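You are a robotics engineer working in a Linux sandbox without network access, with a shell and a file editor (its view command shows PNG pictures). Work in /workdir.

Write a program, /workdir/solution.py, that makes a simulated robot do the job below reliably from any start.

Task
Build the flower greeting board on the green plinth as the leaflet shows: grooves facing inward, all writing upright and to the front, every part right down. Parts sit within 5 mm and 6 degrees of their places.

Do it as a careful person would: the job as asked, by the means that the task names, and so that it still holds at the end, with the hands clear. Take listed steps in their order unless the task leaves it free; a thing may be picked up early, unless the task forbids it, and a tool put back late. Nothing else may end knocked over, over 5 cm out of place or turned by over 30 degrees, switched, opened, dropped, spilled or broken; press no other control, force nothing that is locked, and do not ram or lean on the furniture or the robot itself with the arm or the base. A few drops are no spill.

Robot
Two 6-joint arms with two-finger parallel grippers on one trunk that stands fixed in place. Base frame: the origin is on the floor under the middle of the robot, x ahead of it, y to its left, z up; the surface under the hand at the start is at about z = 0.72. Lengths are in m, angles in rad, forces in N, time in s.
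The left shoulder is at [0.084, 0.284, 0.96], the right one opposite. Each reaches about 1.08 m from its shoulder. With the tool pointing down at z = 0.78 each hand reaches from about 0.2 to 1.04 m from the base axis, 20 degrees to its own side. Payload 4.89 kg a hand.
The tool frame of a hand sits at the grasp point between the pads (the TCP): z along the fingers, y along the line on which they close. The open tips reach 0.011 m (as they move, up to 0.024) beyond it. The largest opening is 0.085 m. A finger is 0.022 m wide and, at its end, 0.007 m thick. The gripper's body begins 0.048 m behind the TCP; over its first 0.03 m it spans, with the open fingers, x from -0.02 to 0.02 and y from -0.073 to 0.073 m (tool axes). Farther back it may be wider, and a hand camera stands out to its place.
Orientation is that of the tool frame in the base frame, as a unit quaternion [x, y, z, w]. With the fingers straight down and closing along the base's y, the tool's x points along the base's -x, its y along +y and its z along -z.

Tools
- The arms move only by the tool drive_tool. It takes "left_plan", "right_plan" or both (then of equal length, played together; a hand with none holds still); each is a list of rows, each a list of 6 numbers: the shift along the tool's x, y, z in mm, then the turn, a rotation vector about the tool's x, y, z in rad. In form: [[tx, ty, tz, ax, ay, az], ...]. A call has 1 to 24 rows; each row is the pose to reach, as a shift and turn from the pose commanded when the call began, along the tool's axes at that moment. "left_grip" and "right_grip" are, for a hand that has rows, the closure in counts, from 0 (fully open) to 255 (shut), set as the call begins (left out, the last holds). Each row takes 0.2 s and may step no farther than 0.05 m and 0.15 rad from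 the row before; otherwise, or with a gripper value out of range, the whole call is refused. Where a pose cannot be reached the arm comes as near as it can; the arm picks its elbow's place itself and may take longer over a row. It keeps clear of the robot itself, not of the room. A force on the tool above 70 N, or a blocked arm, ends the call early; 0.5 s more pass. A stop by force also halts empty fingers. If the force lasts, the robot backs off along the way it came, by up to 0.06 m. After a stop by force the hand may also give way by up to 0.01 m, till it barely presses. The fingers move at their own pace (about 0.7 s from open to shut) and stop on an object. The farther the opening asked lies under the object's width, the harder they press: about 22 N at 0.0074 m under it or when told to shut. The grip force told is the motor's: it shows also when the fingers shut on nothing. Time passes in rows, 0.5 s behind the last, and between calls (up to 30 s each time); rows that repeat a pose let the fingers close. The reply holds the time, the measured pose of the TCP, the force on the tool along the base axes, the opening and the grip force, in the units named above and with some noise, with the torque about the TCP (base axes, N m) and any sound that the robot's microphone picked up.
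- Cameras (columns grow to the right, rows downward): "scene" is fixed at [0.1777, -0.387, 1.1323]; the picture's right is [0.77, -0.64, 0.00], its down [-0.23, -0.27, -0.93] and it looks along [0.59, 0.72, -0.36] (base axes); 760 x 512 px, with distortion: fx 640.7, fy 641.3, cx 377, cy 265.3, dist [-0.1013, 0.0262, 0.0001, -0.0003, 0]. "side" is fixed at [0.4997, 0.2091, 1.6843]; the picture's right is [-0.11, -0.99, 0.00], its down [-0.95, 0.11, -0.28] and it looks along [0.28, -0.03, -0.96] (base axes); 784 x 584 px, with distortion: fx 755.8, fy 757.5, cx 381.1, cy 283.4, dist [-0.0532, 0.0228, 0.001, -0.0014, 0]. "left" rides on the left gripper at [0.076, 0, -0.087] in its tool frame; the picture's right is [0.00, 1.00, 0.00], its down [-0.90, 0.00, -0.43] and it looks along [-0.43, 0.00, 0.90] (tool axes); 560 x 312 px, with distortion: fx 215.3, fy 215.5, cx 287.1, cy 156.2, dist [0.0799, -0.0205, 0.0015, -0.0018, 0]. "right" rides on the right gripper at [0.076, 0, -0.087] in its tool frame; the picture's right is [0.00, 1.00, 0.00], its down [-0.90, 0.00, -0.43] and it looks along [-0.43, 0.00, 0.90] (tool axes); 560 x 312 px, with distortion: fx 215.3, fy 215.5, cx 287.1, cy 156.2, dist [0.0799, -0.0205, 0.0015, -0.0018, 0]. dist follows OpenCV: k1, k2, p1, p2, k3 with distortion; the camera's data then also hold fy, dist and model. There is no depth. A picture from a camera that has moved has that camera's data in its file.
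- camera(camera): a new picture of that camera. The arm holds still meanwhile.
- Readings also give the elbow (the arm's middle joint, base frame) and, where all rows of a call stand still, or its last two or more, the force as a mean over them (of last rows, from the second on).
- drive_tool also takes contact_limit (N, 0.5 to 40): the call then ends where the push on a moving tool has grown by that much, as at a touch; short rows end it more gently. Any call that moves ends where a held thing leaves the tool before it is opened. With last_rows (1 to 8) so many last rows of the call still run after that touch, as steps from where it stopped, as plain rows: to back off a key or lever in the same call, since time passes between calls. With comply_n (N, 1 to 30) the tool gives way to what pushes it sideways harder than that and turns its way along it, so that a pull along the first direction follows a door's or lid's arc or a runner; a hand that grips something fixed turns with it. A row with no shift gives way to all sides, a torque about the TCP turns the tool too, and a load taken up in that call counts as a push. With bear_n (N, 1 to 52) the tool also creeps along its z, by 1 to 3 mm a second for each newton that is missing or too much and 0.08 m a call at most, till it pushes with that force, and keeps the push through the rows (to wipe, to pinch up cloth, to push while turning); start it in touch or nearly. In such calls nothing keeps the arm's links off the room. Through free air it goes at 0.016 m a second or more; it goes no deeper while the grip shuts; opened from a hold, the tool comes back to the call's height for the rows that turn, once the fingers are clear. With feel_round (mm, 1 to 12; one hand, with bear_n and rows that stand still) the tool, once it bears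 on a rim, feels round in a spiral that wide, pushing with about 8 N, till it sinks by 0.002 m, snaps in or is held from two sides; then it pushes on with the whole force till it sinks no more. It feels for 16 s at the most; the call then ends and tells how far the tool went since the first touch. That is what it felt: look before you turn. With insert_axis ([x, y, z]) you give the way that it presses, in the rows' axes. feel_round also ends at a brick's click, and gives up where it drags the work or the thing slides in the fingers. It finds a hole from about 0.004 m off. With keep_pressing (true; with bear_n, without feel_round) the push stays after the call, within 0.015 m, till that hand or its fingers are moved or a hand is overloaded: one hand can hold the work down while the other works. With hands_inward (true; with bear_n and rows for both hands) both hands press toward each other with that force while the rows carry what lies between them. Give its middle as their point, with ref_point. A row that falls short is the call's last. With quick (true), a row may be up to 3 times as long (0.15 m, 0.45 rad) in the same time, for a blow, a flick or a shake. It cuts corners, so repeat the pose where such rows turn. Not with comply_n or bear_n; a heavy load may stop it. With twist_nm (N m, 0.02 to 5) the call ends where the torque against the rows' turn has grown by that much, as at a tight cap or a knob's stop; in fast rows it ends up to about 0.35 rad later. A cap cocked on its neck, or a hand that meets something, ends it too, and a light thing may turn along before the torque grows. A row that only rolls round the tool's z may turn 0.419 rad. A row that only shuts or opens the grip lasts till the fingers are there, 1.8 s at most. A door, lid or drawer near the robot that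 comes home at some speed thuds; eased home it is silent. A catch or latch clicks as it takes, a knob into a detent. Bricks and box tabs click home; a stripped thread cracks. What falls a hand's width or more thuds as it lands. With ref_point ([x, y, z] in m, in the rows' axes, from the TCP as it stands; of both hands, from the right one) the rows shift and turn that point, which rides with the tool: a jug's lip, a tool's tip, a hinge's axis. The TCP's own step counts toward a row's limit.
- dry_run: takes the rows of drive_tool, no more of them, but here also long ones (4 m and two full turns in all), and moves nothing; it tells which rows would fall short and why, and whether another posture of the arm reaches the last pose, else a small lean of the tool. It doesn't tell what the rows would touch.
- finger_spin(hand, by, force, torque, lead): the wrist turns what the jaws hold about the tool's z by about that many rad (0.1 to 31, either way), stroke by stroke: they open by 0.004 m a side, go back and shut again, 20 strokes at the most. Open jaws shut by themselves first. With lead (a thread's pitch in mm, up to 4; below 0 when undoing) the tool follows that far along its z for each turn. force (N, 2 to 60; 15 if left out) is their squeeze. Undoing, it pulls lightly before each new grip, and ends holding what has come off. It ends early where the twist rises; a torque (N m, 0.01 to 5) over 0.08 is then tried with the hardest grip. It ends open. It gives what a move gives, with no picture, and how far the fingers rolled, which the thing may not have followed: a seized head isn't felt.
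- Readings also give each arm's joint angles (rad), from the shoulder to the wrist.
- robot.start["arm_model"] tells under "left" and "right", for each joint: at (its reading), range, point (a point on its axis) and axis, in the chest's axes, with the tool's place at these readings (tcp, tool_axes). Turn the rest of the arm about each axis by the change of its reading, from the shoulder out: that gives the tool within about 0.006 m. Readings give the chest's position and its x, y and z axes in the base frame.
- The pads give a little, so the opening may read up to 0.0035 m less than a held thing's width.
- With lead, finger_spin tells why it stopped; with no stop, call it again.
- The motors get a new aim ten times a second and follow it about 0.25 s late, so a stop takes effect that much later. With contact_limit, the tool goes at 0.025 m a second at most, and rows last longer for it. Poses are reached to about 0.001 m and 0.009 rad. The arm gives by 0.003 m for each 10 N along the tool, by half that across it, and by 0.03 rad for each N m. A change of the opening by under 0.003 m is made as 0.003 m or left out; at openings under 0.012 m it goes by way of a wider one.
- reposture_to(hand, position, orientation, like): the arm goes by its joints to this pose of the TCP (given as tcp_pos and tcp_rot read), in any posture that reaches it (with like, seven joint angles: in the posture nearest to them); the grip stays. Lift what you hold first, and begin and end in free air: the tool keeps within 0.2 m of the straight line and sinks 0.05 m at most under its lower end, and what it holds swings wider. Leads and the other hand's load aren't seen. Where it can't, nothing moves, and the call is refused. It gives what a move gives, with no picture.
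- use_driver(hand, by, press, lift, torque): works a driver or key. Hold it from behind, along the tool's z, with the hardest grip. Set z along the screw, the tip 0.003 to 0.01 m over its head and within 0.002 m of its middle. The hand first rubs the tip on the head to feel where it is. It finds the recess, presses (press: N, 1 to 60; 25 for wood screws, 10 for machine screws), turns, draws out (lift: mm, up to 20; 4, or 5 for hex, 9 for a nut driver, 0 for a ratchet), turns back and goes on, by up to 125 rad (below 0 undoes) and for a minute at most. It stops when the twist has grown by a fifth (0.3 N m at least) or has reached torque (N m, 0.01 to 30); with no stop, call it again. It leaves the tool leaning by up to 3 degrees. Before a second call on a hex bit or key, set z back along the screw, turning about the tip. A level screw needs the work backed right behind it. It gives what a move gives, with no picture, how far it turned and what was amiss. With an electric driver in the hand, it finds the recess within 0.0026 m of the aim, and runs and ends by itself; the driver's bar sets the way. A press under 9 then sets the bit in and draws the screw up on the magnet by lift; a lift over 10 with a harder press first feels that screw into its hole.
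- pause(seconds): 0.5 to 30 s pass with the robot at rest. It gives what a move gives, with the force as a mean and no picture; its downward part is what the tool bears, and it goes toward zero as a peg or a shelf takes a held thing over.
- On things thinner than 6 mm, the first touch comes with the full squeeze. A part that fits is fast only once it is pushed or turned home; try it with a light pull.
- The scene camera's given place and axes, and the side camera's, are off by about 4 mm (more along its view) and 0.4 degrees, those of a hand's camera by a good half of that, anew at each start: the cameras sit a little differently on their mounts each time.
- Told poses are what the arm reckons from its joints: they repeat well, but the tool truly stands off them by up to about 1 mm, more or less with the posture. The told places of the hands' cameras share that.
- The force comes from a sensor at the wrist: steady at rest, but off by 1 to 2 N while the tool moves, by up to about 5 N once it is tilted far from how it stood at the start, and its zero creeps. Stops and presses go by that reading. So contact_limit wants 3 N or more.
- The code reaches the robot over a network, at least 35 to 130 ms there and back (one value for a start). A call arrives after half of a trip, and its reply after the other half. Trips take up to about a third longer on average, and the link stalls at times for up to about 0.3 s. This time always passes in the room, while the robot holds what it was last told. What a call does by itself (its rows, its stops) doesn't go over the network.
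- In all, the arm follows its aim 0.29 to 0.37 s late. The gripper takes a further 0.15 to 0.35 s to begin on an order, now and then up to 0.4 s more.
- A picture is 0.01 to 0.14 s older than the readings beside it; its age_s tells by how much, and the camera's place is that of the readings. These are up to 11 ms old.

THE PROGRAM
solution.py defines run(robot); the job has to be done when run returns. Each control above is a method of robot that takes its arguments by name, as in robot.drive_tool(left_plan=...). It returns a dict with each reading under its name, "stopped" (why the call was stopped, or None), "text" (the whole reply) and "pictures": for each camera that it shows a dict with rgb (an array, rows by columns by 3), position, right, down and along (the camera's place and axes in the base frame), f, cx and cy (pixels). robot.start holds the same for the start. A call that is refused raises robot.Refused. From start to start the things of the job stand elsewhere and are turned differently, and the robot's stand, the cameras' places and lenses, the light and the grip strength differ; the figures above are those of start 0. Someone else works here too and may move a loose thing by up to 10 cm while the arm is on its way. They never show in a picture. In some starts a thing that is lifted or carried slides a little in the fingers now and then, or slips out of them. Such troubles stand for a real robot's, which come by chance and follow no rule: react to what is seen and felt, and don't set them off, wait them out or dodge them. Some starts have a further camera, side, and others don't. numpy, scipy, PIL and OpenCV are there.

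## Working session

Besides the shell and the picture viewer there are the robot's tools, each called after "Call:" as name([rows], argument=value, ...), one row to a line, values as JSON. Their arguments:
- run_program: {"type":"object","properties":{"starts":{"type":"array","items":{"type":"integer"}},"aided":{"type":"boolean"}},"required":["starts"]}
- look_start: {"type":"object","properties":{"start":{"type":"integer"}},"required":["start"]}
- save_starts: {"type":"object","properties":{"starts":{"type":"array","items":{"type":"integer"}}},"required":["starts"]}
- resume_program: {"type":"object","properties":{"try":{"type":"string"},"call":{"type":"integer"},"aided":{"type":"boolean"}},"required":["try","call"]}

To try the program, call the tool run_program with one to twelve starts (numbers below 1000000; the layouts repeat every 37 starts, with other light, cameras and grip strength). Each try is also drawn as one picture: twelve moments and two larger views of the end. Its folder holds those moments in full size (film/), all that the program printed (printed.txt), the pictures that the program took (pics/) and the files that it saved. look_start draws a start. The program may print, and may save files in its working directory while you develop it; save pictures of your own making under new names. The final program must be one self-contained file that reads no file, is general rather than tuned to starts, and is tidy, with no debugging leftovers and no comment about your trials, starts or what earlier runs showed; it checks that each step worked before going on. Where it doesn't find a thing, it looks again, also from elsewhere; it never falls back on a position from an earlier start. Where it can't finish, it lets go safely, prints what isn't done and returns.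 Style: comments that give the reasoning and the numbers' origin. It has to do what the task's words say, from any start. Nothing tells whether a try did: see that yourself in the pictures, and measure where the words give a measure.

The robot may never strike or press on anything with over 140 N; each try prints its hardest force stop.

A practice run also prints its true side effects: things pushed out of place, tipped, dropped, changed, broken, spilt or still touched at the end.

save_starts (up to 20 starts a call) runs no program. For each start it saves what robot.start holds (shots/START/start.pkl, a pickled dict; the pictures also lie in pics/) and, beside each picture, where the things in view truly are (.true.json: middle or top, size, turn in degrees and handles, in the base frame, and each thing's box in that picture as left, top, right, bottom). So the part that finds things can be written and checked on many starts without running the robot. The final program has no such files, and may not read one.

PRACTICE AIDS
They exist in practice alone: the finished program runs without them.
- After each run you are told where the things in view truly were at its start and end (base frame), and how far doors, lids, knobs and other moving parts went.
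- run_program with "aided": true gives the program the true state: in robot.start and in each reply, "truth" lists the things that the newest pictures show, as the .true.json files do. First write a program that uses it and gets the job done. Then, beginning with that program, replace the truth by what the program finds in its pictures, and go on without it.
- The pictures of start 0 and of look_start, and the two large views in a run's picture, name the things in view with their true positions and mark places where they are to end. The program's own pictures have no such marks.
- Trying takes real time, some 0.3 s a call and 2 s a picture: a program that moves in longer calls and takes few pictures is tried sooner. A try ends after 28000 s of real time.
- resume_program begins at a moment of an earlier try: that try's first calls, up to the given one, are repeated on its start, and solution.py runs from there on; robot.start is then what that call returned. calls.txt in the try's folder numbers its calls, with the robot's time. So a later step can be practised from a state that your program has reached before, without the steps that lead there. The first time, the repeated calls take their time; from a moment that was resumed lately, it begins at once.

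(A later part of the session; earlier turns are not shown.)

Call:
run_program(starts=[146,147,148,149], aided=true)

```text
start 146: the program ran to its end; ended at 967 s after 430 calls; force stops 0; side effects: none; picture: runs/035_start146/film.png
truly, at the start (base frame, m): green plinth middle [0.589, -0.532, 0.734], turned 50.0 degrees; red lettered panel middle [0.653, -0.221, 0.759], turned -135.0 degrees; blue lettered panel middle [0.698, -0.266, 0.759], turned -135.0 degrees; gold grooved post middle [0.439, -0.601, 0.812], turned 135.0 degrees; yellow posy middle [0.458, -0.51, 0.748], turned 28.0 degrees; gold grooved post middle [0.382, -0.657, 0.812], turned 135.0 degrees; yellow posy middle [0.246, -0.624, 0.748], turned -43.0 degrees; pink flower crown middle [0.47, -0.371, 0.751], turned 50.0 degrees; white name card middle [0.329, -0.548, 0.745], turned -135.0 degrees; cream light bud middle [0.225, -0.875, 0.752], turned -135.0 degrees; rose lamp leaflet middle [0.335, -1.056, 0.853], turned -135.0 degrees; wide red petal cup middle [0.281, -0.818, 0.747], turned -135.0 degrees; pale green calyx middle [0.165, -0.818, 0.738], turned -135.0 degrees; round lamp base middle [0.114, -0.947, 0.745], turned -135.0 degrees; sleeve with two leaves middle [0.227, -0.757, 0.747], turned -135.0 degrees; white battery with a red end middle [0.053, -0.824, 0.733], turned -135.0 degrees
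truly, at the end (base frame, m): green plinth middle [0.589, -0.532, 0.734], turned 50.0 degrees; red lettered panel middle [0.572, -0.52, 0.781], turned 50.0 degrees; blue lettered panel middle [0.573, -0.52, 0.847], turned 50.0 degrees; gold grooved post middle [0.637, -0.443, 0.812], turned -130.0 degrees; yellow posy middle [0.553, -0.618, 0.756], turned -129.0 degrees; gold grooved post middle [0.509, -0.596, 0.812], turned 50.0 degrees; yellow posy middle [0.666, -0.483, 0.756], turned -26.0 degrees; pink flower crown middle [0.573, -0.52, 0.914], turned 50.0 degrees; white name card middle [0.612, -0.552, 0.758], turned 50.0 degrees; flower board leaflet middle [0.841, -0.56, 0.853], turned -135.0 degrees
the plinth has moved; trying again
The board is built.

start 147: the program ran to its end; ended at 756 s after 370 calls; force stops 0; side effects: none; picture: runs/035_start147/film.png
truly, at the start (base frame, m): green plinth middle [0.825, 0.18, 0.734], turned -95.0 degrees; red lettered panel middle [0.668, 0.355, 0.759], turned -90.0 degrees; blue lettered panel middle [0.732, 0.355, 0.759], turned -90.0 degrees; gold grooved post middle [0.785, -0.065, 0.812], turned -180.0 degrees; yellow posy middle [0.634, -0.069, 0.748], turned -88.0 degrees; gold grooved post middle [0.785, -0.145, 0.812], turned -180.0 degrees; yellow posy middle [0.773, 0.001, 0.748], turned 33.0 degrees; pink flower crown middle [0.643, 0.084, 0.751], turned -85.0 degrees; white name card middle [0.67, -0.105, 0.745], turned -90.0 degrees; narrow pink petal cup middle [0.745, -0.242, 0.749], turned -90.0 degrees; sleeve with two leaves middle [0.745, -0.325, 0.747], turned -90.0 degrees; stem with a brass nut middle [0.827, -0.242, 0.772], turned -90.0 degrees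; wide red petal cup middle [0.827, -0.33, 0.747], turned -90.0 degrees; pale green calyx middle [0.745, -0.412, 0.738], turned -90.0 degrees; cream light bud middle [0.827, -0.41, 0.752], turned -90.0 degrees
truly, at the end (base frame, m): green plinth middle [0.825, 0.181, 0.734], turned -95.0 degrees; red lettered panel middle [0.845, 0.178, 0.781], turned -95.0 degrees; blue lettered panel middle [0.845, 0.178, 0.847], turned -95.0 degrees; gold grooved post middle [0.854, 0.278, 0.812], turned -95.0 degrees; yellow posy middle [0.789, 0.096, 0.756], turned -65.0 degrees; gold grooved post middle [0.836, 0.079, 0.812], turned 85.0 degrees; yellow posy middle [0.806, 0.271, 0.756], turned -51.0 degrees; pink flower crown middle [0.845, 0.179, 0.914], turned 85.0 degrees; white name card middle [0.796, 0.184, 0.758], turned -95.0 degrees; narrow pink petal cup middle [0.745, -0.242, 0.749], turned -90.0 degrees; sleeve with two leaves middle [0.745, -0.325, 0.747], turned -90.0 degrees
The board is built.

start 148: the program ran to its end; ended at 717 s after 379 calls; force stops 0; side effects: none; picture: runs/035_start148/film.png
truly, at the start (base frame, m): green plinth middle [0.76, 0.22, 0.734], turned -86.0 degrees; red lettered panel middle [0.618, 0.405, 0.759], turned -90.0 degrees; blue lettered panel middle [0.682, 0.405, 0.759], turned -90.0 degrees; gold grooved post middle [0.735, -0.015, 0.812], turned -180.0 degrees; yellow posy middle [0.802, 0.005, 0.748], turned -14.0 degrees; gold grooved post middle [0.735, -0.095, 0.812], turned -180.0 degrees; yellow posy middle [0.868, -0.002, 0.748], turned -126.0 degrees; pink flower crown middle [0.65, 0.127, 0.751], turned 86.0 degrees; white name card middle [0.62, -0.055, 0.745],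 turned -90.0 degrees; narrow pink petal cup middle [0.695, -0.192, 0.749], turned -90.0 degrees; sleeve with two leaves middle [0.695, -0.275, 0.747], turned -90.0 degrees; stem with a brass nut middle [0.777, -0.192, 0.772], turned -90.0 degrees; pale green calyx middle [0.695, -0.362, 0.738], turned -90.0 degrees; wide red petal cup middle [0.777, -0.28, 0.747], turned -90.0 degrees; cream light bud middle [0.777, -0.36, 0.752], turned -90.0 degrees; white battery with a red end middle [0.62, -0.445, 0.733], turned -90.0 degrees
truly, at the end (base frame, m): green plinth middle [0.761, 0.22, 0.734], turned -86.0 degrees; red lettered panel middle [0.781, 0.221, 0.781], turned -86.0 degrees; blue lettered panel middle [0.78, 0.222, 0.847], turned -86.0 degrees; gold grooved post middle [0.774, 0.321, 0.812], turned -86.0 degrees; yellow posy middle [0.727, 0.305, 0.756], turned 17.0 degrees; gold grooved post middle [0.787, 0.121, 0.812], turned 94.0 degrees; yellow posy middle [0.739, 0.13, 0.756], turned -112.0 degrees; pink flower crown middle [0.78, 0.221, 0.914], turned 94.0 degrees; white name card middle [0.731, 0.218, 0.758], turned -86.0 degrees; narrow pink petal cup middle [0.695, -0.192, 0.749], turned -90.0 degrees
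The board is built.

start 149: the program ran to its end; ended at 759 s after 376 calls; force stops 0; side effects: none; picture: runs/035_start149/film.png
truly, at the start (base frame, m): green plinth middle [0.833, 0.124, 0.734], turned -92.0 degrees; red lettered panel middle [0.668, 0.355, 0.759], turned -90.0 degrees; blue lettered panel middle [0.732, 0.355, 0.759], turned -90.0 degrees; gold grooved post middle [0.785, -0.065, 0.812], turned -180.0 degrees; yellow posy middle [0.856, -0.063, 0.748], turned -177.0 degrees; gold grooved post middle [0.785, -0.145, 0.812], turned -180.0 degrees; yellow posy middle [0.963, -0.087, 0.748], turned 89.0 degrees; pink flower crown middle [0.697, 0.096, 0.751], turned -105.0 degrees; white name card middle [0.67, -0.105, 0.745], turned -90.0 degrees; narrow pink petal cup middle [0.745, -0.242, 0.749], turned -90.0 degrees; sleeve with two leaves middle [0.745, -0.325, 0.747], turned -90.0 degrees; stem with a brass nut middle [0.827, -0.242, 0.772], turned -90.0 degrees; wide red petal cup middle [0.827, -0.33, 0.747], turned -90.0 degrees; pale green calyx middle [0.745, -0.412, 0.738], turned -90.0 degrees; white battery with a red end middle [0.67, -0.495, 0.733], turned -90.0 degrees; round lamp base middle [0.8, -0.54, 0.745], turned -90.0 degrees
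truly, at the end (base frame, m): green plinth middle [0.833, 0.124, 0.734], turned -92.0 degrees; red lettered panel middle [0.853, 0.123, 0.781], turned -92.0 degrees; blue lettered panel middle [0.853, 0.123, 0.847], turned -92.0 degrees; gold grooved post middle [0.856, 0.223, 0.812], turned -92.0 degrees; yellow posy middle [0.808, 0.213, 0.756], turned 153.0 degrees; gold grooved post middle [0.85, 0.023, 0.812], turned 88.0 degrees; yellow posy middle [0.802, 0.037, 0.756], turned -36.0 degrees; pink flower crown middle [0.854, 0.123, 0.914], turned -92.0 degrees; white name card middle [0.803, 0.125, 0.758], turned -92.0 degrees; narrow pink petal cup middle [0.745, -0.242, 0.749], turned -90.0 degrees; sleeve with two leaves middle [0.745, -0.325, 0.747], turned -90.0 degrees
The board is built.
```

```bash
cd /workdir/dev; export PYTHONPATH=.:$PYTHONPATH; python verdict.py 034; python verdict.py 035
```

```text
034_start142 OK  377  717s END cpu 142 rss 580
034_start143 OK  382  810s END cpu 156 rss 699
     345  handed right -> left
     357  handed left -> right
034_start144 OK  360  697s END cpu 135 rss 587
034_start145 OK  404  787s END cpu 150 rss 638
     242  ! drive the crown slipped out of the left hand
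035_start146 OK  430  967s END cpu 176 rss 714
      60  ! calibrate the plinth has moved
     389  handed right -> left
     401  handed left -> right
035_start147 OK  370  756s END cpu 152 rss 564
035_start148 OK  379  717s END cpu 151 rss 519
035_start149 OK  376  759s END cpu 155 rss 612
```

```bash
cd /workdir/dev; cat build.py; cat src/10_base.py; sed -n 50,100p src/20_arm_shape.py; cat src/30_view.py
```

```text
import glob,sys
src=''.join(open(f).read() for f in sorted(glob.glob('/workdir/dev/src/*.py')))
open('/workdir/dev/sol.py','w').write(src)
if len(sys.argv)>1:
    extra=''.join('\n\n'+open(f).read() for f in sys.argv[1:] if f!='final')
    open('/workdir/solution.py','w').write(src+extra)
"""Builds the flower greeting board in the leaflet's order: posts, red panel, blue panel, crown,
posies, name card.

Each part goes through the same loop: find it by colour, measure it by fitting its outline, plan a
grasp that suits both the picking and the placing, carry it, let the other hand's camera check how it
lies in the fingers, lower it by feel, and look that it sits. A part that has fallen is searched for in
any pose and, where one grasp cannot right it, passed from hand to hand.

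Lengths are in m and angles in rad. A pose is a 4 x 4 matrix in the base frame.
"""
import contextlib
import functools
import itertools

import cv2
import numpy as np
from scipy import ndimage
from scipy.linalg import block_diag
from scipy.sparse.csgraph import dijkstra
from scipy.spatial import ConvexHull
from scipy.spatial.transform import Rotation

X, Y, Z = np.eye(3)
BENCH_Z = 0.72
HANDS = ("left", "right")
inverse = np.linalg.inv


class Trouble(Exception):
    """A step did not go as planned; the job looks again and retries."""


class PlinthMoved(Trouble):
    """The plinth has to be found anew."""


SETBACKS = (Trouble, ValueError)  # a picture that shows nothing of use can leave a fit without a solution


# ---------------------------------------------------------------------------------------- geometry

def turn(axis, angle):
    return Rotation.from_rotvec(np.asarray(axis, float) * angle).as_matrix()


def pose(place=(0, 0, 0), axes=np.eye(3)):
    result = np.eye(4)
    result[:3, :3], result[:3, 3] = axes, place
    return result


def apply(frame, points):
    return np.asarray(points, float) @ frame[:3, :3].T + frame[:3, 3]


def shifted(frame, by):
    return pose(frame[:3, 3] + by, frame[:3, :3])


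def nudged(frame, step):
    """The frame shifted by step[:3] and turned by step[3:], both in its own axes."""
    return frame @ pose(step[:3], Rotation.from_rotvec(step[3:]).as_matrix())


def difference(first, second):
    """The step with which nudged() takes the first frame to the second."""
    relative = inverse(first) @ second
    return np.r_[relative[:3, 3], Rotation.from_matrix(relative[:3, :3]).as_rotvec()]


def apart(first, second):
    """Distance and angle between two frames."""
    step = difference(first, second)
    return np.linalg.norm(step[:3]), np.linalg.norm(step[3:])


def between(first, second, shares):
    """Frames at these shares of the straight way from one frame to another."""
    step, shares = difference(first, second), np.asarray(shares, float)[:, None]
    frames = np.tile(np.eye(4), (len(shares), 1, 1))
    frames[:, :3, :3] = Rotation.from_rotvec(shares * step[3:]).as_matrix()
    frames[:, :3, 3] = shares * step[:3]
    return first @ frames


def unit(vectors):
    return vectors / np.maximum(np.linalg.norm(vectors, axis=-1, keepdims=True), 1e-12)


def wrap(angle):
    return (angle + np.pi) % (2 * np.pi) - np.pi


class Boxes:
    """A set of oriented boxes: their frames and half sizes."""

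    def __init__(self, frames=(), halves=()):
        self.frames = np.array(frames, float).reshape(-1, 4, 4)
        self.halves = np.array(halves, float).reshape(-1, 3)

    @classmethod
    def spanning(cls, *corner_pairs):
        """Boxes along the axes, each given by two opposite corners in mm."""
        pairs = np.array(corner_pairs, float) / 1000
        return cls([pose((a + b) / 2) for a, b in pairs], [abs(b - a) / 2 for a, b in pairs])

    def __add__(self, other):
        return Boxes(np.r_[self.frames, other.frames], np.r_[self.halves, other.halves])

    def at(self, frame):
        return Boxes(frame @ self.frames, self.halves)

    def grown(self, by):
        return Boxes(self.frames, self.halves + by)

    @property
    def highest(self):
        return (self.frames[:, 2, 3] + np.sum(abs(self.frames[:, 2, :3]) * self.halves, axis=1)).max(initial=0)

    def near(self, points, radius):
        """Those boxes that may come within the radius of the points."""
        low, high = points.reshape(-1, 3).min(0, initial=9) - radius, points.reshape(-1, 3).max(0, initial=-9) + radius
        middles, spans = self.frames[:, :3, 3], np.einsum("bij,bj->bi", abs(self.frames[:, :3, :3]), self.halves)
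        close = np.all((middles + spans > low) & (middles - spans < high), axis=1)
        return Boxes(self.frames[close], self.halves[close])

    def local(self, points):
        """Points (..., 3) in each box's own axes: (..., box, 3)."""
        axes = self.frames[:, :3, :3]
        return np.tensordot(points, axes, (-1, 1)) - np.einsum("bi,bij->bj", self.frames[:, :3, 3], axes)

    def distance(self, points):
        """Each point's distance to the nearest box, below 0 inside."""
        over = np.abs(self.local(points)) - self.halves
        each = np.linalg.norm(np.maximum(over, 0), axis=-1) + np.minimum(over.max(-1), 0)
        return each.min(-1, initial=1.0)

    def entry(self, eye, ways):
        """How far each unit way leads from the eye till it meets a box (slab test); 9 m if it meets none."""
        ranges = np.full(len(ways), 9.0)
        for frame, half in zip(self.frames, self.halves):
            offset = frame[:3, 3] - eye
            along = ways @ offset
            near = np.flatnonzero(offset @ offset - np.maximum(along, 0) ** 2 < half @ half)
            start, way = -offset @ frame[:3, :3], ways[near] @ frame[:3, :3] + 1e-12
            first, second = (-half - start) / way, (half - start) / way
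            enter, leave = np.minimum(first, second).max(1), np.maximum(first, second).min(1)
            ranges[near] = np.where((enter < leave) & (leave > 0), np.minimum(ranges[near], enter), ranges[near])
        return ranges

    def hide(self, eye, points):
        return self.entry(eye, unit(points - eye)) < np.linalg.norm(points - eye, axis=1)

    def gaps(self, frames, others):
        """For each frame: how far these boxes, carried by it, stay from the others.

        The widest gap along the 15 separating axes of a pair, which never overstates the distance.
        Pairs that are far apart anyway are left out, so gaps are told up to 0.03 m only.
        """
        if len(frames) > 100:  # in portions, to spare memory
            return np.concatenate([self.gaps(half, others) for half in np.array_split(frames, 2)])
        result = np.full(len(frames), 0.03)
        mine = frames[:, None] @ self.frames
        others = others.near(mine[..., :3, 3], np.linalg.norm(self.halves, axis=1).max() + 0.03)
        over = np.maximum(np.abs(others.local(mine[..., :3, 3])) - others.halves, 0)
        near = np.linalg.norm(over, axis=-1) - np.linalg.norm(self.halves, axis=1)[:, None] < 0.03
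        n, i, j = np.nonzero(near)
        a, b = mine[n, i], others.frames[j]
        axes_a, axes_b = a[:, :3, :3].swapaxes(1, 2), b[:, :3, :3].swapaxes(1, 2)
        crossed = np.cross(axes_a[:, :, None], axes_b[:, None]).reshape(-1, 9, 3)
        axes = np.concatenate([axes_a, axes_b, unit(crossed)], axis=1)
        gap = (np.abs(axes @ (a[:, :3, 3:] - b[:, :3, 3:]))
               - np.abs(axes @ a[:, :3, :3]) @ self.halves[i][..., None]
               - np.abs(axes @ b[:, :3, :3]) @ others.halves[j][..., None])[..., 0]
        gap[:, 6:][np.linalg.norm(crossed, axis=-1) < 1e-6] = -1
        np.minimum.at(result, n, gap.max(1))
        return result


    def __init__(self, model, chest):
        points, across = np.array(model["point"]) + chest, np.array(model["axis"][1])
        self.base = points[0]
        self.offsets = (points - self.base) @ across
        flat = points - np.outer(self.offsets, across)
        self.upper, self.fore = np.linalg.norm(flat[3] - flat[1]), np.linalg.norm(flat[4] - flat[3])
        last_axis = np.array(model["axis"][6])
        self.wrist = np.linalg.norm(np.cross(points[6] - points[5], last_axis))
        self.tool = abs((np.array(model["tcp"]) + chest - points[5]) @ last_axis)
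        self.roll_limit, self.nod_range = model["range"][6][1], model["range"][4]

    def solve(self, tools):
        """For tool poses: whether each is in easy reach, the last joint's angle, and the balls' centres."""
        along, side = tools[:, :3, 2], self.offsets[5]
        centre = tools[:, :3, 3] - self.tool * along
        reach = centre - self.base
        radius = np.maximum(np.hypot(reach[:, 0], reach[:, 1]), abs(side))
        heading = np.arctan2(reach[:, 1], reach[:, 0]) - np.arcsin(side / radius)
        ahead = np.stack([np.cos(heading), np.sin(heading), 0 * heading], 1)
        across = np.cross(Z, ahead)
        bend = np.cross(along, across)
        fifth = unit(bend)
        wrist = centre - self.wrist * fifth
        out, up = np.sum((wrist - self.base) * ahead, 1), wrist[:, 2] - self.base[2]
        cosine = (out ** 2 + up ** 2 - self.upper ** 2 - self.fore ** 2) / (2 * self.upper * self.fore)
        knee = np.arccos(np.clip(cosine, -1, 1))
        lean = np.arctan2(out, up) - np.arctan2(self.fore * np.sin(knee),
                                                self.upper + self.fore * np.cos(knee))
        elbow = self.base + self.upper * (np.sin(lean)[:, None] * ahead + np.cos(lean)[:, None] * Z)
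        roll = np.arctan2(np.sum(fifth * tools[:, :3, 1], 1), -np.sum(fifth * tools[:, :3, 0], 1))
        nod = lean + knee + np.arctan2(fifth[:, 2], np.sum(fifth * ahead, 1))  # the first wrist joint
        # Margins: the elbow neither stretched nor folded, the wrist away from its singular posture
        # and not turned back on itself, the hand not folded against the forearm, the joints short of their stops.
        good = ((knee > 0.3) & (knee < 2.7) & (lean > -1.3) & (radius > 0.19)
                & (np.linalg.norm(bend, axis=1) > 0.35) & (np.sum(fifth * ahead, 1) > -0.3)
                & (np.sum(along * across, 1) * np.sign(side) > -0.8)
                & (nod > self.nod_range[0] + 0.15) & (nod < self.nod_range[1] - 0.15)
                & (np.abs(roll) < self.roll_limit - 0.06))
        inner, outer = self.offsets[1] * across, self.offsets[3] * across
        forearm_end = wrist - side * across + outer
        points = (self.base + inner, elbow + inner, elbow + outer, forearm_end,
                  forearm_end - 0.035 * np.sign(side) * across, wrist - 0.012 * fifth,
                  centre + 0.005 * fifth, centre - 0.012 * along, tools[:, :3, 3] - 0.125 * along)
        balls = [points[a] + share * (points[b] - points[a])
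                 for a, b, count, _ in self.LINKS for share in np.linspace(0, 1, count)]
        # The body ends flat at 0.1 m behind the TCP; the last ball also covers its rim.
        return good, roll, np.stack(balls, 1)



# ---------------------------------------------------------------------------------------- pictures

WOOD_TINT = np.array([1.25, 1.0, 0.68])  # the bench top's colour in neutral light


def ramp(value, zero, one):
    return np.clip((value - zero) / (one - zero), 0, 1)


def colour_classes(rgb):
    """How surely each pixel has each colour, 0 to 255, for a picture scaled to the bench's tint.

    The logarithms of red/green and green/blue hardly change with shading. Wood lies near the line
    yellowness = 1.8 * redness, from the lit top to its darkest sides; gold lies well above it.
    """
    red, green, blue = np.moveaxis(cv2.GaussianBlur(rgb, (0, 0), 0.6) + 0.04, -1, 0)
    redness, yellowness = np.log(red / green), np.log(green / blue)
    lit = ramp(np.maximum(red, np.maximum(green, blue)), 0.08, 0.16)
    golden = ramp(yellowness - 1.8 * redness, 0.2, 0.4)
    greenish = ramp(redness, 0.04, -0.08)
    glare = ramp(green, 0.8, 1.1) * ramp(redness, -0.15, -0.08)  # overexposed yellow loses its red
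    # An upright white face takes on some of the bench's warmth, which itself is 0.58 by this sum.
    neutral = (ramp(abs(redness - 0.08), 0.19, 0.13) * ramp(abs(yellowness - 0.11), 0.2, 0.14)
               * ramp(redness + yellowness, 0.5, 0.43))
    classes = {
        "teal": (ramp(redness - 0.3 * np.maximum(yellowness - 0.25, 0), 0.04, -0.06)  # its sides look olive
                 * ramp(yellowness, 0, 0.1) * ramp(yellowness, 0.65, 0.52) * ramp(green, 1.3, 1)),
        "leaf": greenish * ramp(yellowness, 0.2, 0.35) * ramp(green, 1.2, 0.9),
        "gold": golden * ramp(yellowness, 0.22, 0.35) * np.maximum(1 - greenish, glare),
        "amber": ramp(yellowness, 0.45, 0.6) * ramp(redness, 0.08, 0.15),
        "olive": ramp(green, 0.46, 0.36) * ramp(redness, 0.28, 0.2) * ramp(yellowness, 0.1, 0.2),
        "red": ramp(redness, 0.4, 0.6) * ramp(yellowness, 0.4, 0.25),
        "blue": ramp(yellowness, -0.05, -0.2) * ramp(redness, 0.25, 0.1),
        "pink": ramp(redness, 0.15, 0.28) * ramp(yellowness, 0.22, 0.12) * ramp(red, 0.35, 0.55),
        "white": neutral * ramp(green, 0.3, 0.5),
        "pale": neutral,  # white, in light or shade
        "wood": ramp(redness, 0.1, 0.15) * ramp(redness, 0.55, 0.45) * ramp(yellowness, 0.2, 0.27) * (1 - golden),
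    }
    classes["petal"] = np.minimum(classes["pink"] + 0.6 * classes["white"] + 0.5 * classes["leaf"], 1)
    return np.stack([(255 * classes[name] * lit).astype(np.uint8) for name in COLOURS], -1)


COLOURS = ("teal", "leaf", "gold", "red", "blue", "white", "pale", "wood", "petal", "amber", "olive")
# In shade, lit by the bench alone, these colours turn into others, too common to search by.
SHADES = {"gold": "amber", "teal": "olive", "leaf": "olive"}


class Camera:
    """What is learnt about one camera: its colour cast, and how it truly sits on its mount."""

    def __init__(self, name):
        self.name, self.gain, self.wood_pixels = name, np.full(3, 1 / 150), 0
        self.error, self.rays = np.zeros(6), None
        # The robot's data: 4 mm and 0.4 degrees, more along the view; a hand's a good half of that.
        spread = np.array([0.004, 0.004, 0.008, 0.007, 0.007, 0.007]) * (0.6 if name in HANDS else 1)
        self.information = np.diag(spread ** -2)

    def balanced(self, rgb):
        """The picture scaled so that the bench has WOOD_TINT, judged from the best sight of it so far."""
        red, green, blue = np.moveaxis(rgb + 1, -1, 0)
        wood = (abs(red / green - 1.25) < 0.13) & (abs(blue / green - 0.74) < 0.12) & (green > 70)
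        if wood.sum() > max(self.wood_pixels, 2000):
            self.wood_pixels, self.gain = wood.sum(), WOOD_TINT / np.median(rgb[wood], axis=0)
        return (rgb * self.gain).astype(np.float32)


class View:
    """One picture, with its colours sorted and the robot's own place in it worked out."""

    NUMBERS = itertools.count()

    def __init__(self, camera, picture, robot_boxes):
        self.camera, self.error, self.name = camera, np.zeros(6), (camera.name, next(self.NUMBERS))
        axes = np.array([picture["right"], picture["down"], picture["along"]], float).T
        self.told = pose(picture["position"], Rotation.from_matrix(axes).as_matrix())
        self.focal = np.array([picture["f"], picture.get("fy", picture["f"])])
        self.centre = np.array([picture["cx"], picture["cy"]])
        self.lens = np.array(picture.get("dist", np.zeros(5)), float)
        self.rgb = camera.balanced(picture["rgb"].astype(np.float32))
        self.size = np.array(self.rgb.shape[1::-1])
        self.colours = colour_classes(self.rgb)
        if camera.rays is None:
            grid = np.stack(np.meshgrid(*[np.arange(0.5, n, 2) for n in self.size]), -1)
            flat = cv2.undistortPoints(((grid - self.centre) / self.focal).reshape(-1, 1, 2), np.eye(3), self.lens)
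            camera.rays = unit(np.dstack([flat.reshape(grid.shape), np.ones(grid.shape[:2])]))
        self.robot_ranges = self.ranges(robot_boxes)

    @property
    def frame(self):
        return nudged(self.told, self.camera.error + self.error)

    def layer(self, colour):
        """How surely each pixel has the named colour, 0 to 1."""
        return self.colours[..., COLOURS.index(colour)] / np.float32(255)

    def project(self, points):
        """Pixel (column, row) of each point, and whether that lies in the picture."""
        local = apply(inverse(self.frame), points)
        flat = local[..., :2] / np.maximum(local[..., 2:], 0.005)
        # Far outside the picture the lens polynomial folds back, so it is held at the corners' radius.
        square = np.minimum((flat ** 2).sum(-1, keepdims=True), ((0.55 * self.size / self.focal) ** 2).sum())
        k1, k2, p1, p2, k3 = self.lens
        slant = np.array([p2, p1])
        swell = 1 + square * (k1 + square * (k2 + square * k3)) + 2 * np.clip(flat, -2, 2) @ slant[:, None]
        pixels = (flat * swell + square * slant) * self.focal + self.centre
        return pixels, (local[..., 2] > 0.02) & np.all((pixels >= 0) & (pixels <= self.size - 1), -1)

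    def locate(self, points):
        """The row and column where each point shows, and whether it shows well before any part of the robot."""
        pixels, shown = self.project(points)
        column, row = np.moveaxis(np.clip(np.rint(pixels), 0, self.size - 1).astype(int), -1, 0)
        ranges = np.linalg.norm(points - self.told[:3, 3], axis=-1)
        return row, column, shown & (ranges < self.robot_ranges[row, column] - 0.04)

    def ranges(self, boxes):
        """For each pixel: how far off the boxes are there, worked out at every second pixel."""
        frame, rays = self.frame, self.camera.rays
        ranges = boxes.entry(frame[:3, 3], rays.reshape(-1, 3) @ frame[:3, :3].T).astype(np.float32)
        return cv2.resize(ranges.reshape(rays.shape[:2]), tuple(self.size), interpolation=cv2.INTER_NEAREST)
```

```bash
cd /workdir/dev; cat src/40_shapes.py src/50_fit.py
```

```text
# ------------------------------------------------------------------------------- the parts' shapes

def block(low, high):
    return list(itertools.product(*zip(low, high)))


def lathe(*profile):
    """Corners of a round solid with these (radius, height) rings."""
    angles = np.arange(14) * 2 * np.pi / 14
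    return [(radius * np.cos(a), radius * np.sin(a), height) for radius, height in profile for a in angles]


class Solid:
    """A convex piece of a part, from its corners in mm. `rough` is how far its outline may stray."""

    def __init__(self, corners, colour, back=None, rough=0.0):
        self.hull, self.looks, self.rough = ConvexHull(np.array(corners, float) / 1000), (colour, back), rough
        self.normals, self.offsets = self.hull.equations[:, :3], self.hull.equations[:, 3]
        self.colours = np.where(self.normals[:, 1] > 0.99, COLOURS.index(back or colour), COLOURS.index(colour))

    def at(self, frame):
        return Solid(1000 * apply(frame, self.hull.points), *self.looks, self.rough)

    def hides(self, eye, points):
        """Which points lie behind it or in it, by more than the 0.2 mm that spares its own edges."""
        out_eye, out = (p @ self.normals.T + self.offsets + 0.0002 for p in (eye, points))
        share = out_eye / np.where(out_eye == out, 1e-12, out_eye - out)
        enter = np.where(out < out_eye, share, 0).max(1)
        return enter < np.minimum(np.where(out > out_eye, share, 1).min(1), 1)

    def patches(self, count, random):
        """Points spread over the faces, as rows: place, normal, area, colour."""
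        corners = self.hull.points[self.hull.simplices]
        areas = np.linalg.norm(np.cross(corners[:, 1] - corners[:, 0], corners[:, 2] - corners[:, 0]), axis=1) / 2
        faces = np.searchsorted(np.cumsum(areas) / areas.sum(), (np.arange(count) + 0.5) / count)
        places = np.einsum("nk,nki->ni", random.dirichlet((1, 1, 1), count), corners[faces])
        return np.c_[places, self.normals[faces], np.full(count, areas.sum() / count), self.colours[faces]]

    def edges(self):
        """Points some 4 mm apart on the edges, as rows: place, the piece of edge that each stands for, both
        faces' normals, the roughness, both faces' colours, and a further colour that may show there."""
        rows, shade = [], COLOURS.index(SHADES.get(self.looks[0], self.looks[0]))
        for face, neighbours in enumerate(self.hull.neighbors):
            for pair in ([face, other] for other in neighbours[neighbours > face]):
                if np.dot(*self.normals[pair]) < 0.9999:
                    start, end = self.hull.points[np.intersect1d(*self.hull.simplices[pair])]
                    count = max(1, round(np.linalg.norm(end - start) / 0.004))
                    piece = (end - start) / count
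                    rows += [(*start + (i + 0.5) * piece, *piece, *self.normals[pair].flat, self.rough,
                              *self.colours[pair], shade) for i in range(count)]
        return np.array(rows)


class Shape:
    """A kind of thing. Its origin is the middle of its foot, z is up and its front faces -y.

    rests:    its orientations at rest, but for the turn about the vertical
    likeness: the turns about its middle that leave its outline as it is, but are not the same
    symmetry: the turns about its middle that change nothing
    hollows:  dark openings that tell the likenesses apart, as (middle, normal, step to the plain face)
    grips:    where it can be held, as (point, closing axis, width, cost)
    stand:    the wooden block that it stands in, in the kit
    """

    def __init__(self, name, solids, boxes, rests, likeness=(), symmetry=(), hollows=(), grips=(), stand=Boxes()):
        self.name, self.solids, self.boxes, self.grips, self.stand = name, solids, boxes, grips, stand
        self.rests, self.corners = np.array(rests), np.concatenate([s.hull.points[s.hull.vertices] for s in solids])
        low, high = self.corners.min(0), self.corners.max(0)
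        self.middle, self.size, self.length = (low + high) / 2, high - low, (high - low).max()
        self.likeness, self.symmetry = (np.array([pose(self.middle - axes @ self.middle, axes)
                                                  for axes in (UPRIGHT, *turns)]) for turns in (likeness, symmetry))
        # Marks come in rows, within which they are compared. Each has its place, normal and brightness.
        self.marks = np.array([[(*np.add(middle, light * np.array(step)) / 1000, *normal, light) for light in (0, 1)]
                               for middle, normal, step in hollows])
        self.slides = np.zeros((1, 3))  # the shifts at which they are looked for
        random, area = np.random.default_rng(0), sum(s.hull.area for s in solids)
        patches = np.concatenate([s.patches(round(140 * s.hull.area / area), random) for s in solids])
        buried = [(patches[:, :3] + 0.001 * patches[:, 3:6]) @ s.normals.T + s.offsets < 0 for s in solids]
        self.patches = patches[~np.any([b.all(1) for b in buried], axis=0)]
        self.edges = np.concatenate([s.edges() for s in solids])
        self.colours = {COLOURS[int(colour)] for colour in self.patches[:, 7]}
        self.steady = len(rests) == 1  # it never falls over


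def flat_part(name, size, colours, grips, stand):
    span = np.multiply(size, (-0.5, -0.5, 0)), np.multiply(size, (0.5, 0.5, 1))
    return Shape(name, [Solid(block(*span), *colours)], Boxes.spanning(span),
                 [UPRIGHT, turn(X, QUARTER), turn(X, -QUARTER), turn(Y, QUARTER)],
                 likeness=[turn(axis, np.pi) for axis in (Z, Y, X)], grips=grips, stand=Boxes.spanning(stand))


# Sizes in mm, measured in the hand cameras' pictures.
UPRIGHT, QUARTER = np.eye(3), np.pi / 2
PLINTH_TOP = 28
SOCKET_X, SOCKET_Y, SOCKET_DEPTH = 100, 20, 22
HOLE_X, HOLE_Y, HOLE_DEPTH = 88, -28, 20
SLOT_Y, SLOT_DEPTH = -30, 10
POST_LENGTH, PANEL_HEIGHT, CROWN_DEPTH = 173, 66, 16
STAND_FLOOR = 0.006  # m; parts stand this far above the bench in their blocks

PLINTH_SPAN = (-125, -50, 0), (125, 50, PLINTH_TOP)
PLINTH = Shape("plinth", [Solid(block(*PLINTH_SPAN), "teal")], Boxes.spanning(PLINTH_SPAN),
               [UPRIGHT], likeness=[turn(Z, np.pi)],
               hollows=[((side * SOCKET_X + dx, SOCKET_Y + dy, PLINTH_TOP), Z, (0, 19, 0))
                        for side in (-1, 1) for dx in (-5, 5) for dy in (-5, 5)]
               + [((x, SLOT_Y, PLINTH_TOP), Z, (0, 10, 0)) for x in range(-25, 26, 10)])
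# The gold stripe along its foot passes for the lower edge, so the long lower edges are left out.
PLINTH.edges = PLINTH.edges[(PLINTH.edges[:, 2] > 0) | (PLINTH.edges[:, 3] == 0)]

# A post's groove is in its +x face and runs from end to end.
POST = Shape("post", [Solid(block((-9, -9, 3), (9, 9, POST_LENGTH - 3))
                            + block((-7.5, -7.5, 0), (7.5, 7.5, POST_LENGTH)), "gold")],
             Boxes.spanning([(-9, -9, 0), (9, 9, POST_LENGTH)]), [UPRIGHT, turn(X, QUARTER)],
             likeness=[turn(Z, quarters * QUARTER) for quarters in (1, 2, 3)], symmetry=[turn(X, np.pi)],
             hollows=[((9, 0, z), X, (0, side * 5.5, 0)) for z in range(15, 165, 10) for side in (-1, 1)],
             grips=[((0, 0, z), axis, 18, cost) for z, cost in ((155, 0), (125, 0.1), (90, 0.2)) for axis in (X, Y)],
             stand=Boxes.spanning([(-23, -76, -6), (23, 23, 20)]))
# Its chamfered ends mirror the room, which blurs their edges.
POST.edges[abs(POST.edges[:, 5]) < 0.0035, 12] = 0.0015

# A panel is pinched at its top edge; one that lies flat can only be taken across its edges.
PANEL_GRIPS = ([((x, 0, 48), Y, 5, abs(x) / 100) for x in (-60, -30, 0, 30, 60)]
               + [((x, 0, PANEL_HEIGHT / 2), Z, PANEL_HEIGHT, 0.5 + abs(x) / 100) for x in range(-75, 76, 25)])
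RED_PANEL, BLUE_PANEL = (flat_part(colour + " panel", (192, 5, PANEL_HEIGHT), (colour, "pale"), PANEL_GRIPS,
                                   [(-109, -23, -6), (109, 23, 14)]) for colour in ("red", "blue"))
for panel in (RED_PANEL, BLUE_PANEL):  # a border of flowers, 12 mm wide, runs along the front's long edges
    panel.edges[panel.edges[:, 3] != 0, 15] = COLOURS.index("petal")
    panel.patches = panel.patches[(panel.patches[:, 4] > -0.9) | (abs(panel.patches[:, 2] - panel.middle[2]) < 0.02)]
# In front of the board the hand has no room to pinch the card's faces, so it is set in by its ends.
CARD = flat_part("name card", (64, 3, 40), ["white"],
                 [((0, 0, 31), X, 64, 0), ((0, -6, 29), X, 64, 0.5), ((0, 0, 20), X, 64, 0.2), ((0, 0, 20), Z, 40, 0.5)]
                 + [((x, 0, z), Y, 3, 0.3) for x, z in ((0, 28), (0, 10), (-20, 20), (20, 20))],
                 [(-42, -14, -5), (42, 14, 9)])

ARCH = [(x, side * half, z) for x in np.linspace(-116, 116, 9) for side in (-1, 1)
        for half, z in ((14, 22), (15, 52 - 22 * (x / 116) ** 2), (6, 60 - 22 * (x / 116) ** 2))]
CROWN = Shape("crown", [Solid(ARCH, "petal", rough=0.002), Solid(block((-118, -16, 0), (118, 16, 22)), "leaf")],
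              Boxes.spanning(*([(-x, -16, 0), (x, 16, z)] for x, z in ((118, 46), (95, 54), (66, 58), (42, 62)))),
              [UPRIGHT, turn(X, QUARTER)], symmetry=[turn(Z, np.pi)],
              grips=[((x, 0, 18), Y, 32, x / 60) for x in (0, 30, 55, 80)]
              + [((x, 0, height / 2), Z, height, 1 + x / 60) for x, height in ((0, 62), (30, 60), (55, 57), (80, 52))])
CROWN.colours |= {"white", "gold"}

POSY = Shape("posy", [Solid(lathe((13, 32), (17, 37), (16.5, 45), (12, 52), (5, 55)), "gold", rough=0.001),
                      Solid(lathe((3, 25), (13, 32)), "leaf", rough=0.001),
                      Solid(lathe((1.8, 0), (3, 2.5), (3, 25)), "leaf")],
             Boxes.spanning([(-3, -3, 0), (3, 3, 28)], [(-16, -16, 28), (16, 16, 55)]),
             [turn(X, tilt) for tilt in (0, 0, 1.3, 1.6, 1.9, 2.3, np.pi)],
             symmetry=[turn(Z, sixteenths * np.pi / 8) for sixteenths in range(1, 16)],
             grips=[((0, 0, 42), X, 34, 0), ((0, 0, 11), X, 6, 2)])

# A leaflet is a sheet that leans back by 0.5 rad on a base plate.
SHEET = [(x, y + thickness, z) for x in (-210, 210) for y, z in ((0, 0), (147, 265)) for thickness in (0, 3)]
LEAFLET = Shape("leaflet", [Solid(SHEET, "white"), Solid(block((-210, 3, 0), (210, 193, 2)), "white")],
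                Boxes([pose((0, 0.078, 0.131), turn(X, -0.506))], [(0.21, 0.004, 0.152)])
                + Boxes.spanning([(-210, 0, 0), (210, 193, 3)], [(-150, 70, 0), (150, 193, 120)]), [UPRIGHT])
LEAFLET.colours |= {"pale", "petal"}


class Thing:
    """A part and where it is believed to be."""

    def __init__(self, shape, frame):
        self.shape, self.frame = shape, frame
        self.sides_known = len(shape.likeness) == 1
        self.shown = {}  # set by fit(): the outline's tally under each view's name

    @property
    def middle(self):
        return apply(self.frame, self.shape.middle)

    @property
    def boxes(self):
        return self.shape.boxes.at(self.frame)

    @property
    def upright(self):
        return self.frame[2, 2] > 0.98

    @property
    def points(self):
        return apply(self.frame, self.shape.patches[::5, :3])

    def match(self):
        """The share of its outline that the views show. A short piece matches by chance more easily,
        so each view is charged a few points."""
        found, due, *_ = np.transpose(list(self.shown.values()))
        return found.sum() / (due.sum() + 8 + np.minimum(due, 3).sum())

    def belied_by(self, views, share=0.3):
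        """Whether these views show less than that share of its outline, or of its ends."""
        found, due, ends_found, ends_due = np.sum([self.shown[view.name] for view in views], axis=0)
        return found < share * due - 4 or ends_found < 0.15 * ends_due - 2


# ---------------------------------------------------------------------------- finding and measuring

class Outline:
    """The edge points of a thing that one view shows, each with the picture's edges found across it."""

    STEP = 0.5  # pixels between samples

    def __init__(self, thing, view, blockers, reach):
        self.thing, self.view = thing, view
        rows, eye = thing.shape.edges, view.frame[:3, 3]
        own_eye = apply(inverse(thing.frame), eye)
        sight = unit(own_eye - rows[:, :3])
        facing = np.stack([np.sum(sight * rows[:, 6:9], 1), np.sum(sight * rows[:, 9:12], 1)], 1)
        bend = np.sum(rows[:, 6:9] * rows[:, 9:12], 1)
        outer = (facing > 0).sum(1) == 1
        crease = (facing.min(1) > 0.15) & (bend < 0.3) & (rows[:, 12] == 0)
        keep = (outer | crease) & view.locate(apply(thing.frame, rows[:, :3]))[2]
        for solid in thing.shape.solids:
            keep[keep] = ~solid.hides(own_eye, rows[keep, :3])
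        keep[keep] = ~blockers.hide(eye, apply(thing.frame, rows[keep, :3]))
        rows, facing, self.outer = rows[keep], facing[keep], outer[keep]
        self.points, self.lengths = rows[:, :3], np.linalg.norm(rows[:, 3:6], axis=1)

        def shown(points):
            return view.project(apply(thing.frame, points))[0]

        self.pixels = shown(self.points)
        along = shown(self.points + rows[:, 3:6]) - self.pixels
        across = unit(along[:, ::-1] * (1, -1))
        outward = shown(self.points + 0.001 * (rows[:, 6:9] + rows[:, 9:12])) - self.pixels
        self.across = across * np.where(np.sum(across * outward, 1) < 0, -1, 1)[:, None]
        self.rough = rows[:, 12] * view.focal[0] / np.linalg.norm(own_eye - self.points, axis=1)
        # Points closer together than 3 pixels repeat each other; a crease is less sure than an outline.
        self.worth = np.minimum(np.linalg.norm(along, axis=1) / 3, 1) * np.where(self.outer, 1, 0.5)
        self.offsets, self.strengths = self.find_edges(rows[:, 13:16].astype(int), reach)

    def find_edges(self, colours, reach):
        """Along each line across the outline: where the colour changes fastest, and how well that fits
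        an edge with the thing's colour on its inner side only."""
        steps = np.arange(-reach - 2, reach + 2.01, self.STEP)
        column, row = np.moveaxis(self.pixels[:, None] + steps[:, None] * self.across[:, None], -1, 0)

        def along_lines(image, channel):
            return ndimage.map_coordinates(image, [row, column, channel + 0 * row], float, order=1, mode="nearest")

        rgb = np.stack([along_lines(self.view.rgb, channel) for channel in range(3)], -1)
        own = np.max([along_lines(self.view.colours, colour[:, None]) for colour in colours.T], axis=0) / 255
        change = np.linalg.norm(rgb[:, 4:-2] - rgb[:, 2:-4], axis=-1)
        before, here, after = change[:, :-2], change[:, 1:-1], change[:, 2:]
        peak = (here > before) & (here >= after)
        offsets = steps[4:-4] + self.STEP * peak * (after - before) / (2 * (2 * here - before - after) + 1e-9)
        inner, outer = np.maximum(own[:, :-8], own[:, 2:-6]), own[:, 8:]
        fitting = np.where(self.outer[:, None], inner * (1 - 0.7 * outer), np.maximum(inner, outer))
        contrast = here / (rgb[:, 4:-4].mean(-1) + 0.15)
        return offsets, peak * fitting * ramp(contrast, 0.05, 0.3)

    def misses(self, window):
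        """How many pixels each point lies short of the edges near it, and how surely there is one."""
        moved = np.sum((self.view.project(apply(self.thing.frame, self.points))[0] - self.pixels) * self.across, 1)
        gaps = self.offsets - moved[:, None]
        weights = self.strengths * np.exp(-0.5 * (gaps / np.hypot(window, self.rough)[:, None]) ** 2)
        total = weights.sum(1) + 1e-9
        return (weights * gaps).sum(1) / total, np.minimum(total, 1)

    def tally(self):
        """How much of the outline is found and how much is due; then the same, more strictly, for the ends
        of a thing that lies level, which alone tell whether it has been shifted lengthways."""
        frame, length = self.thing.frame, self.thing.shape.size.argmax()
        sure, due = self.misses(0.9)[1], self.worth * self.outer
        ends = due * ramp(abs(unit(self.leverage(frame)[:, :3])[:, length]) - abs(frame[2, length]), 0.5, 0.8)
        return due @ ramp(sure, 0.05, 0.3), due.sum(), ends @ ramp(sure, 0.25, 0.45), ends.sum()

    def leverage(self, frame):
        """Pixels across the outline for each part of a step of the thing, told in this frame's axes."""
        world, eye = apply(self.thing.frame, self.points), self.view.frame
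        seen = apply(inverse(eye), world)
        pull = self.across * self.view.focal / seen[:, 2:]
        pull = np.c_[pull, -np.sum(pull * seen[:, :2], 1) / seen[:, 2]] @ eye[:3, :3].T @ frame[:3, :3]
        return np.c_[pull, np.cross(apply(inverse(frame), world), pull)]


# Each picture's pose has its own error: the told poses are up to 1 mm off, with the arm's posture.
POSTURE_SPREAD = np.array([0.0005] * 3 + [0.0015] * 3)


def fit(beliefs, views, blockers, reach=6, calibrate=False):
    """Moves things till their edges lie on the pictures' edges (Gauss-Newton, with a narrowing window).

    A belief is (thing, pivot, spread): the thing may be off by about that step of the pivot frame. The
    cameras' errors are solved along, so that things seen together are placed rightly to each other;
    with `calibrate` they are kept.
    """
    things, cameras = [b[0] for b in beliefs], list(dict.fromkeys(v.camera for v in views))
    members = things + cameras + views
    slot = {member: slice(6 * i, 6 * i + 6) for i, member in enumerate(members)}
    prior = block_diag(*[np.diag(np.asarray(b[2], float) ** -2) for b in beliefs],
                       *[c.information for c in cameras],
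                       *[np.diag((POSTURE_SPREAD * (1 if v.camera.name in HANDS else 0.3)) ** -2) for v in views])
    state, errors = np.zeros(len(prior)), [c.error for c in cameras]
    pivots = {thing: (pivot, inverse(pivot) @ thing.frame) for thing, pivot, _ in beliefs}
    for windows in (np.geomspace(reach / 2, 1.2, 6), (1.5, 1.1, 0.9, 0.8, 0.8)):
        outlines = [Outline(thing, view, sum((t.boxes for t in things if t is not thing), blockers),
                            round(2 * windows[0] + 1)) for thing in things for view in views]
        for window in windows:
            normal, right = prior.copy(), -prior @ state
            for line in outlines:
                miss, sure = line.misses(window)
                weight = sure * line.worth * (line.outer | (window < 1.3)) / (window ** 2 + 4 * line.rough ** 2)
                by_eye = -line.leverage(line.view.frame)
                rates = np.c_[line.leverage(line.thing.frame @ inverse(pivots[line.thing][1])), by_eye, by_eye]
                at = np.r_[slot[line.thing], slot[line.view.camera], slot[line.view]]
                normal[np.ix_(at, at)] += rates.T @ (weight[:, None] * rates)
                right[at] += rates.T @ (weight * miss)
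            state += np.linalg.solve(normal, right)
            for thing, (pivot, rest) in pivots.items():
                thing.frame = nudged(pivot, state[slot[thing]]) @ rest
            for camera, error in zip(cameras, errors):
                camera.error = error + state[slot[camera]]
            for view in views:
                view.error = state[slot[view]]
    for thing in things:
        thing.shown = {line.view.name: line.tally() for line in outlines if line.thing is thing}
    for camera, error in zip(cameras, errors):
        if calibrate:
            camera.information = np.linalg.inv(np.linalg.inv(normal)[slot[camera], slot[camera]])
        else:
            camera.error = error
    for view in views:
        view.error = np.zeros(6)


PLAIN = 0.025  # grain and shading make a plain face's brightness vary by less than this share
CHANCE = 0.22  # a plain face correlates with marks by up to 0.1, the marked one by 0.4 to 0.9


def brightness(view, points):
    """As a logarithm, so that a pattern has the same depth in light and in shade."""
    column, row = np.moveaxis(view.project(points)[0], -1, 0)
    return np.log(ndimage.map_coordinates(view.rgb[..., 1], [row, column], order=1, mode="nearest") + 0.05)


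def squareness(view, frame, marks, blockers):
    """How squarely the view shows each of these marks, 0 for not at all."""
    points, normals, eye = apply(frame, marks[..., :3]), marks[..., 3:6] @ frame[:3, :3].T, view.frame[:3, 3]
    hidden = blockers.hide(eye, (points + 0.002 * normals).reshape(-1, 3)).reshape(marks.shape[:2])
    return ramp(np.sum(normals * unit(eye - points), axis=-1), 0.3, 0.7) * (view.locate(points)[2] & ~hidden)


def contrast(values, weights):
    """Each mark's value against those next to it in its row, which leaves out light and shade."""
    total, count = (ndimage.gaussian_filter1d(each, 4, mode="constant") for each in (values * weights, 1.0 * weights))
    return values - total / (count + 1e-9)


def side_scores(thing, views, blockers):
    """How well the views bear out the marks of each of the thing's likenesses, and the frames at which they do.
    Marks that are seen count by their correlation with the picture, less what chance gives: so a hidden
    face wins if the others are seen to be plain."""
    marks, slides, frames = thing.shape.marks, thing.shape.slides, thing.frame @ thing.shape.likeness
    scores = np.tile(-3 * np.linalg.norm(slides, axis=1), (len(frames), 1))  # a slide has to earn its keep
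    for (frame, score), view in itertools.product(zip(frames, scores), views):
        weights = squareness(view, frame, marks, blockers)
        if np.mean(weights > 0) > 0.25:
            seen = contrast(brightness(view, apply(frame, marks[..., :3] + slides[:, None, None])), weights)
            expected = contrast(marks[..., 6], weights)
            shared, own, found = (np.sum(weights * each, (-1, -2)) / weights.sum()
                                  for each in (seen * expected, expected ** 2, seen ** 2))
            score += weights.mean() * (shared / np.sqrt(own * (found + PLAIN ** 2) + 1e-12) - CHANCE)
    return scores.max(1), frames @ [pose(slide) for slide in slides[scores.argmax(1)]]


def learn_print(thing, views, blockers):
    """Notes the print on an upright part's front as its marks, to know it again should the part fall.
    Returns whether a view shows print there."""
    shape, step = thing.shape, thing.shape.size[2] / 40
    # The grid is laid about the middle, so that it falls on itself when turned.
    across, up = shape.size[::2] / 2 // step - 4
    marks = np.array([[(step * i, -shape.size[1] / 2, shape.middle[2] + step * k, *-Y)
                       for i in np.arange(-across, across + 1)] for k in np.arange(-up, up + 1)])
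    view = max(views, key=lambda view: squareness(view, thing.frame, marks, blockers).sum())
    shown = (squareness(view, thing.frame, marks, blockers) > 0) & (marks[..., 2] > shape.stand.highest + 2 * step)
    pattern = ndimage.gaussian_filter(shown * contrast(brightness(view, apply(thing.frame, marks[..., :3])), shown), 0.6)
    if shown.mean() < 0.4 or pattern[shown].std() < PLAIN:
        return False
    # Borders and centred lines look much the same upside down. What differs then is made to count more.
    pattern += 0.5 * (pattern - pattern[::-1, ::-1]) * shown * shown[::-1, ::-1]
    shape.marks, thing.sides_known = np.dstack([marks, pattern]), True
    # Letters match only where they fall on each other. So they also tell a shift that the outline
    # does not: that of a long part whose ends are hidden.
    reach = 20 if shape.length > 0.1 else 2
    shape.slides = step * np.array([(i, 0, k) for i in range(-reach, reach + 1) for k in range(-2, 3)])
    return True
```

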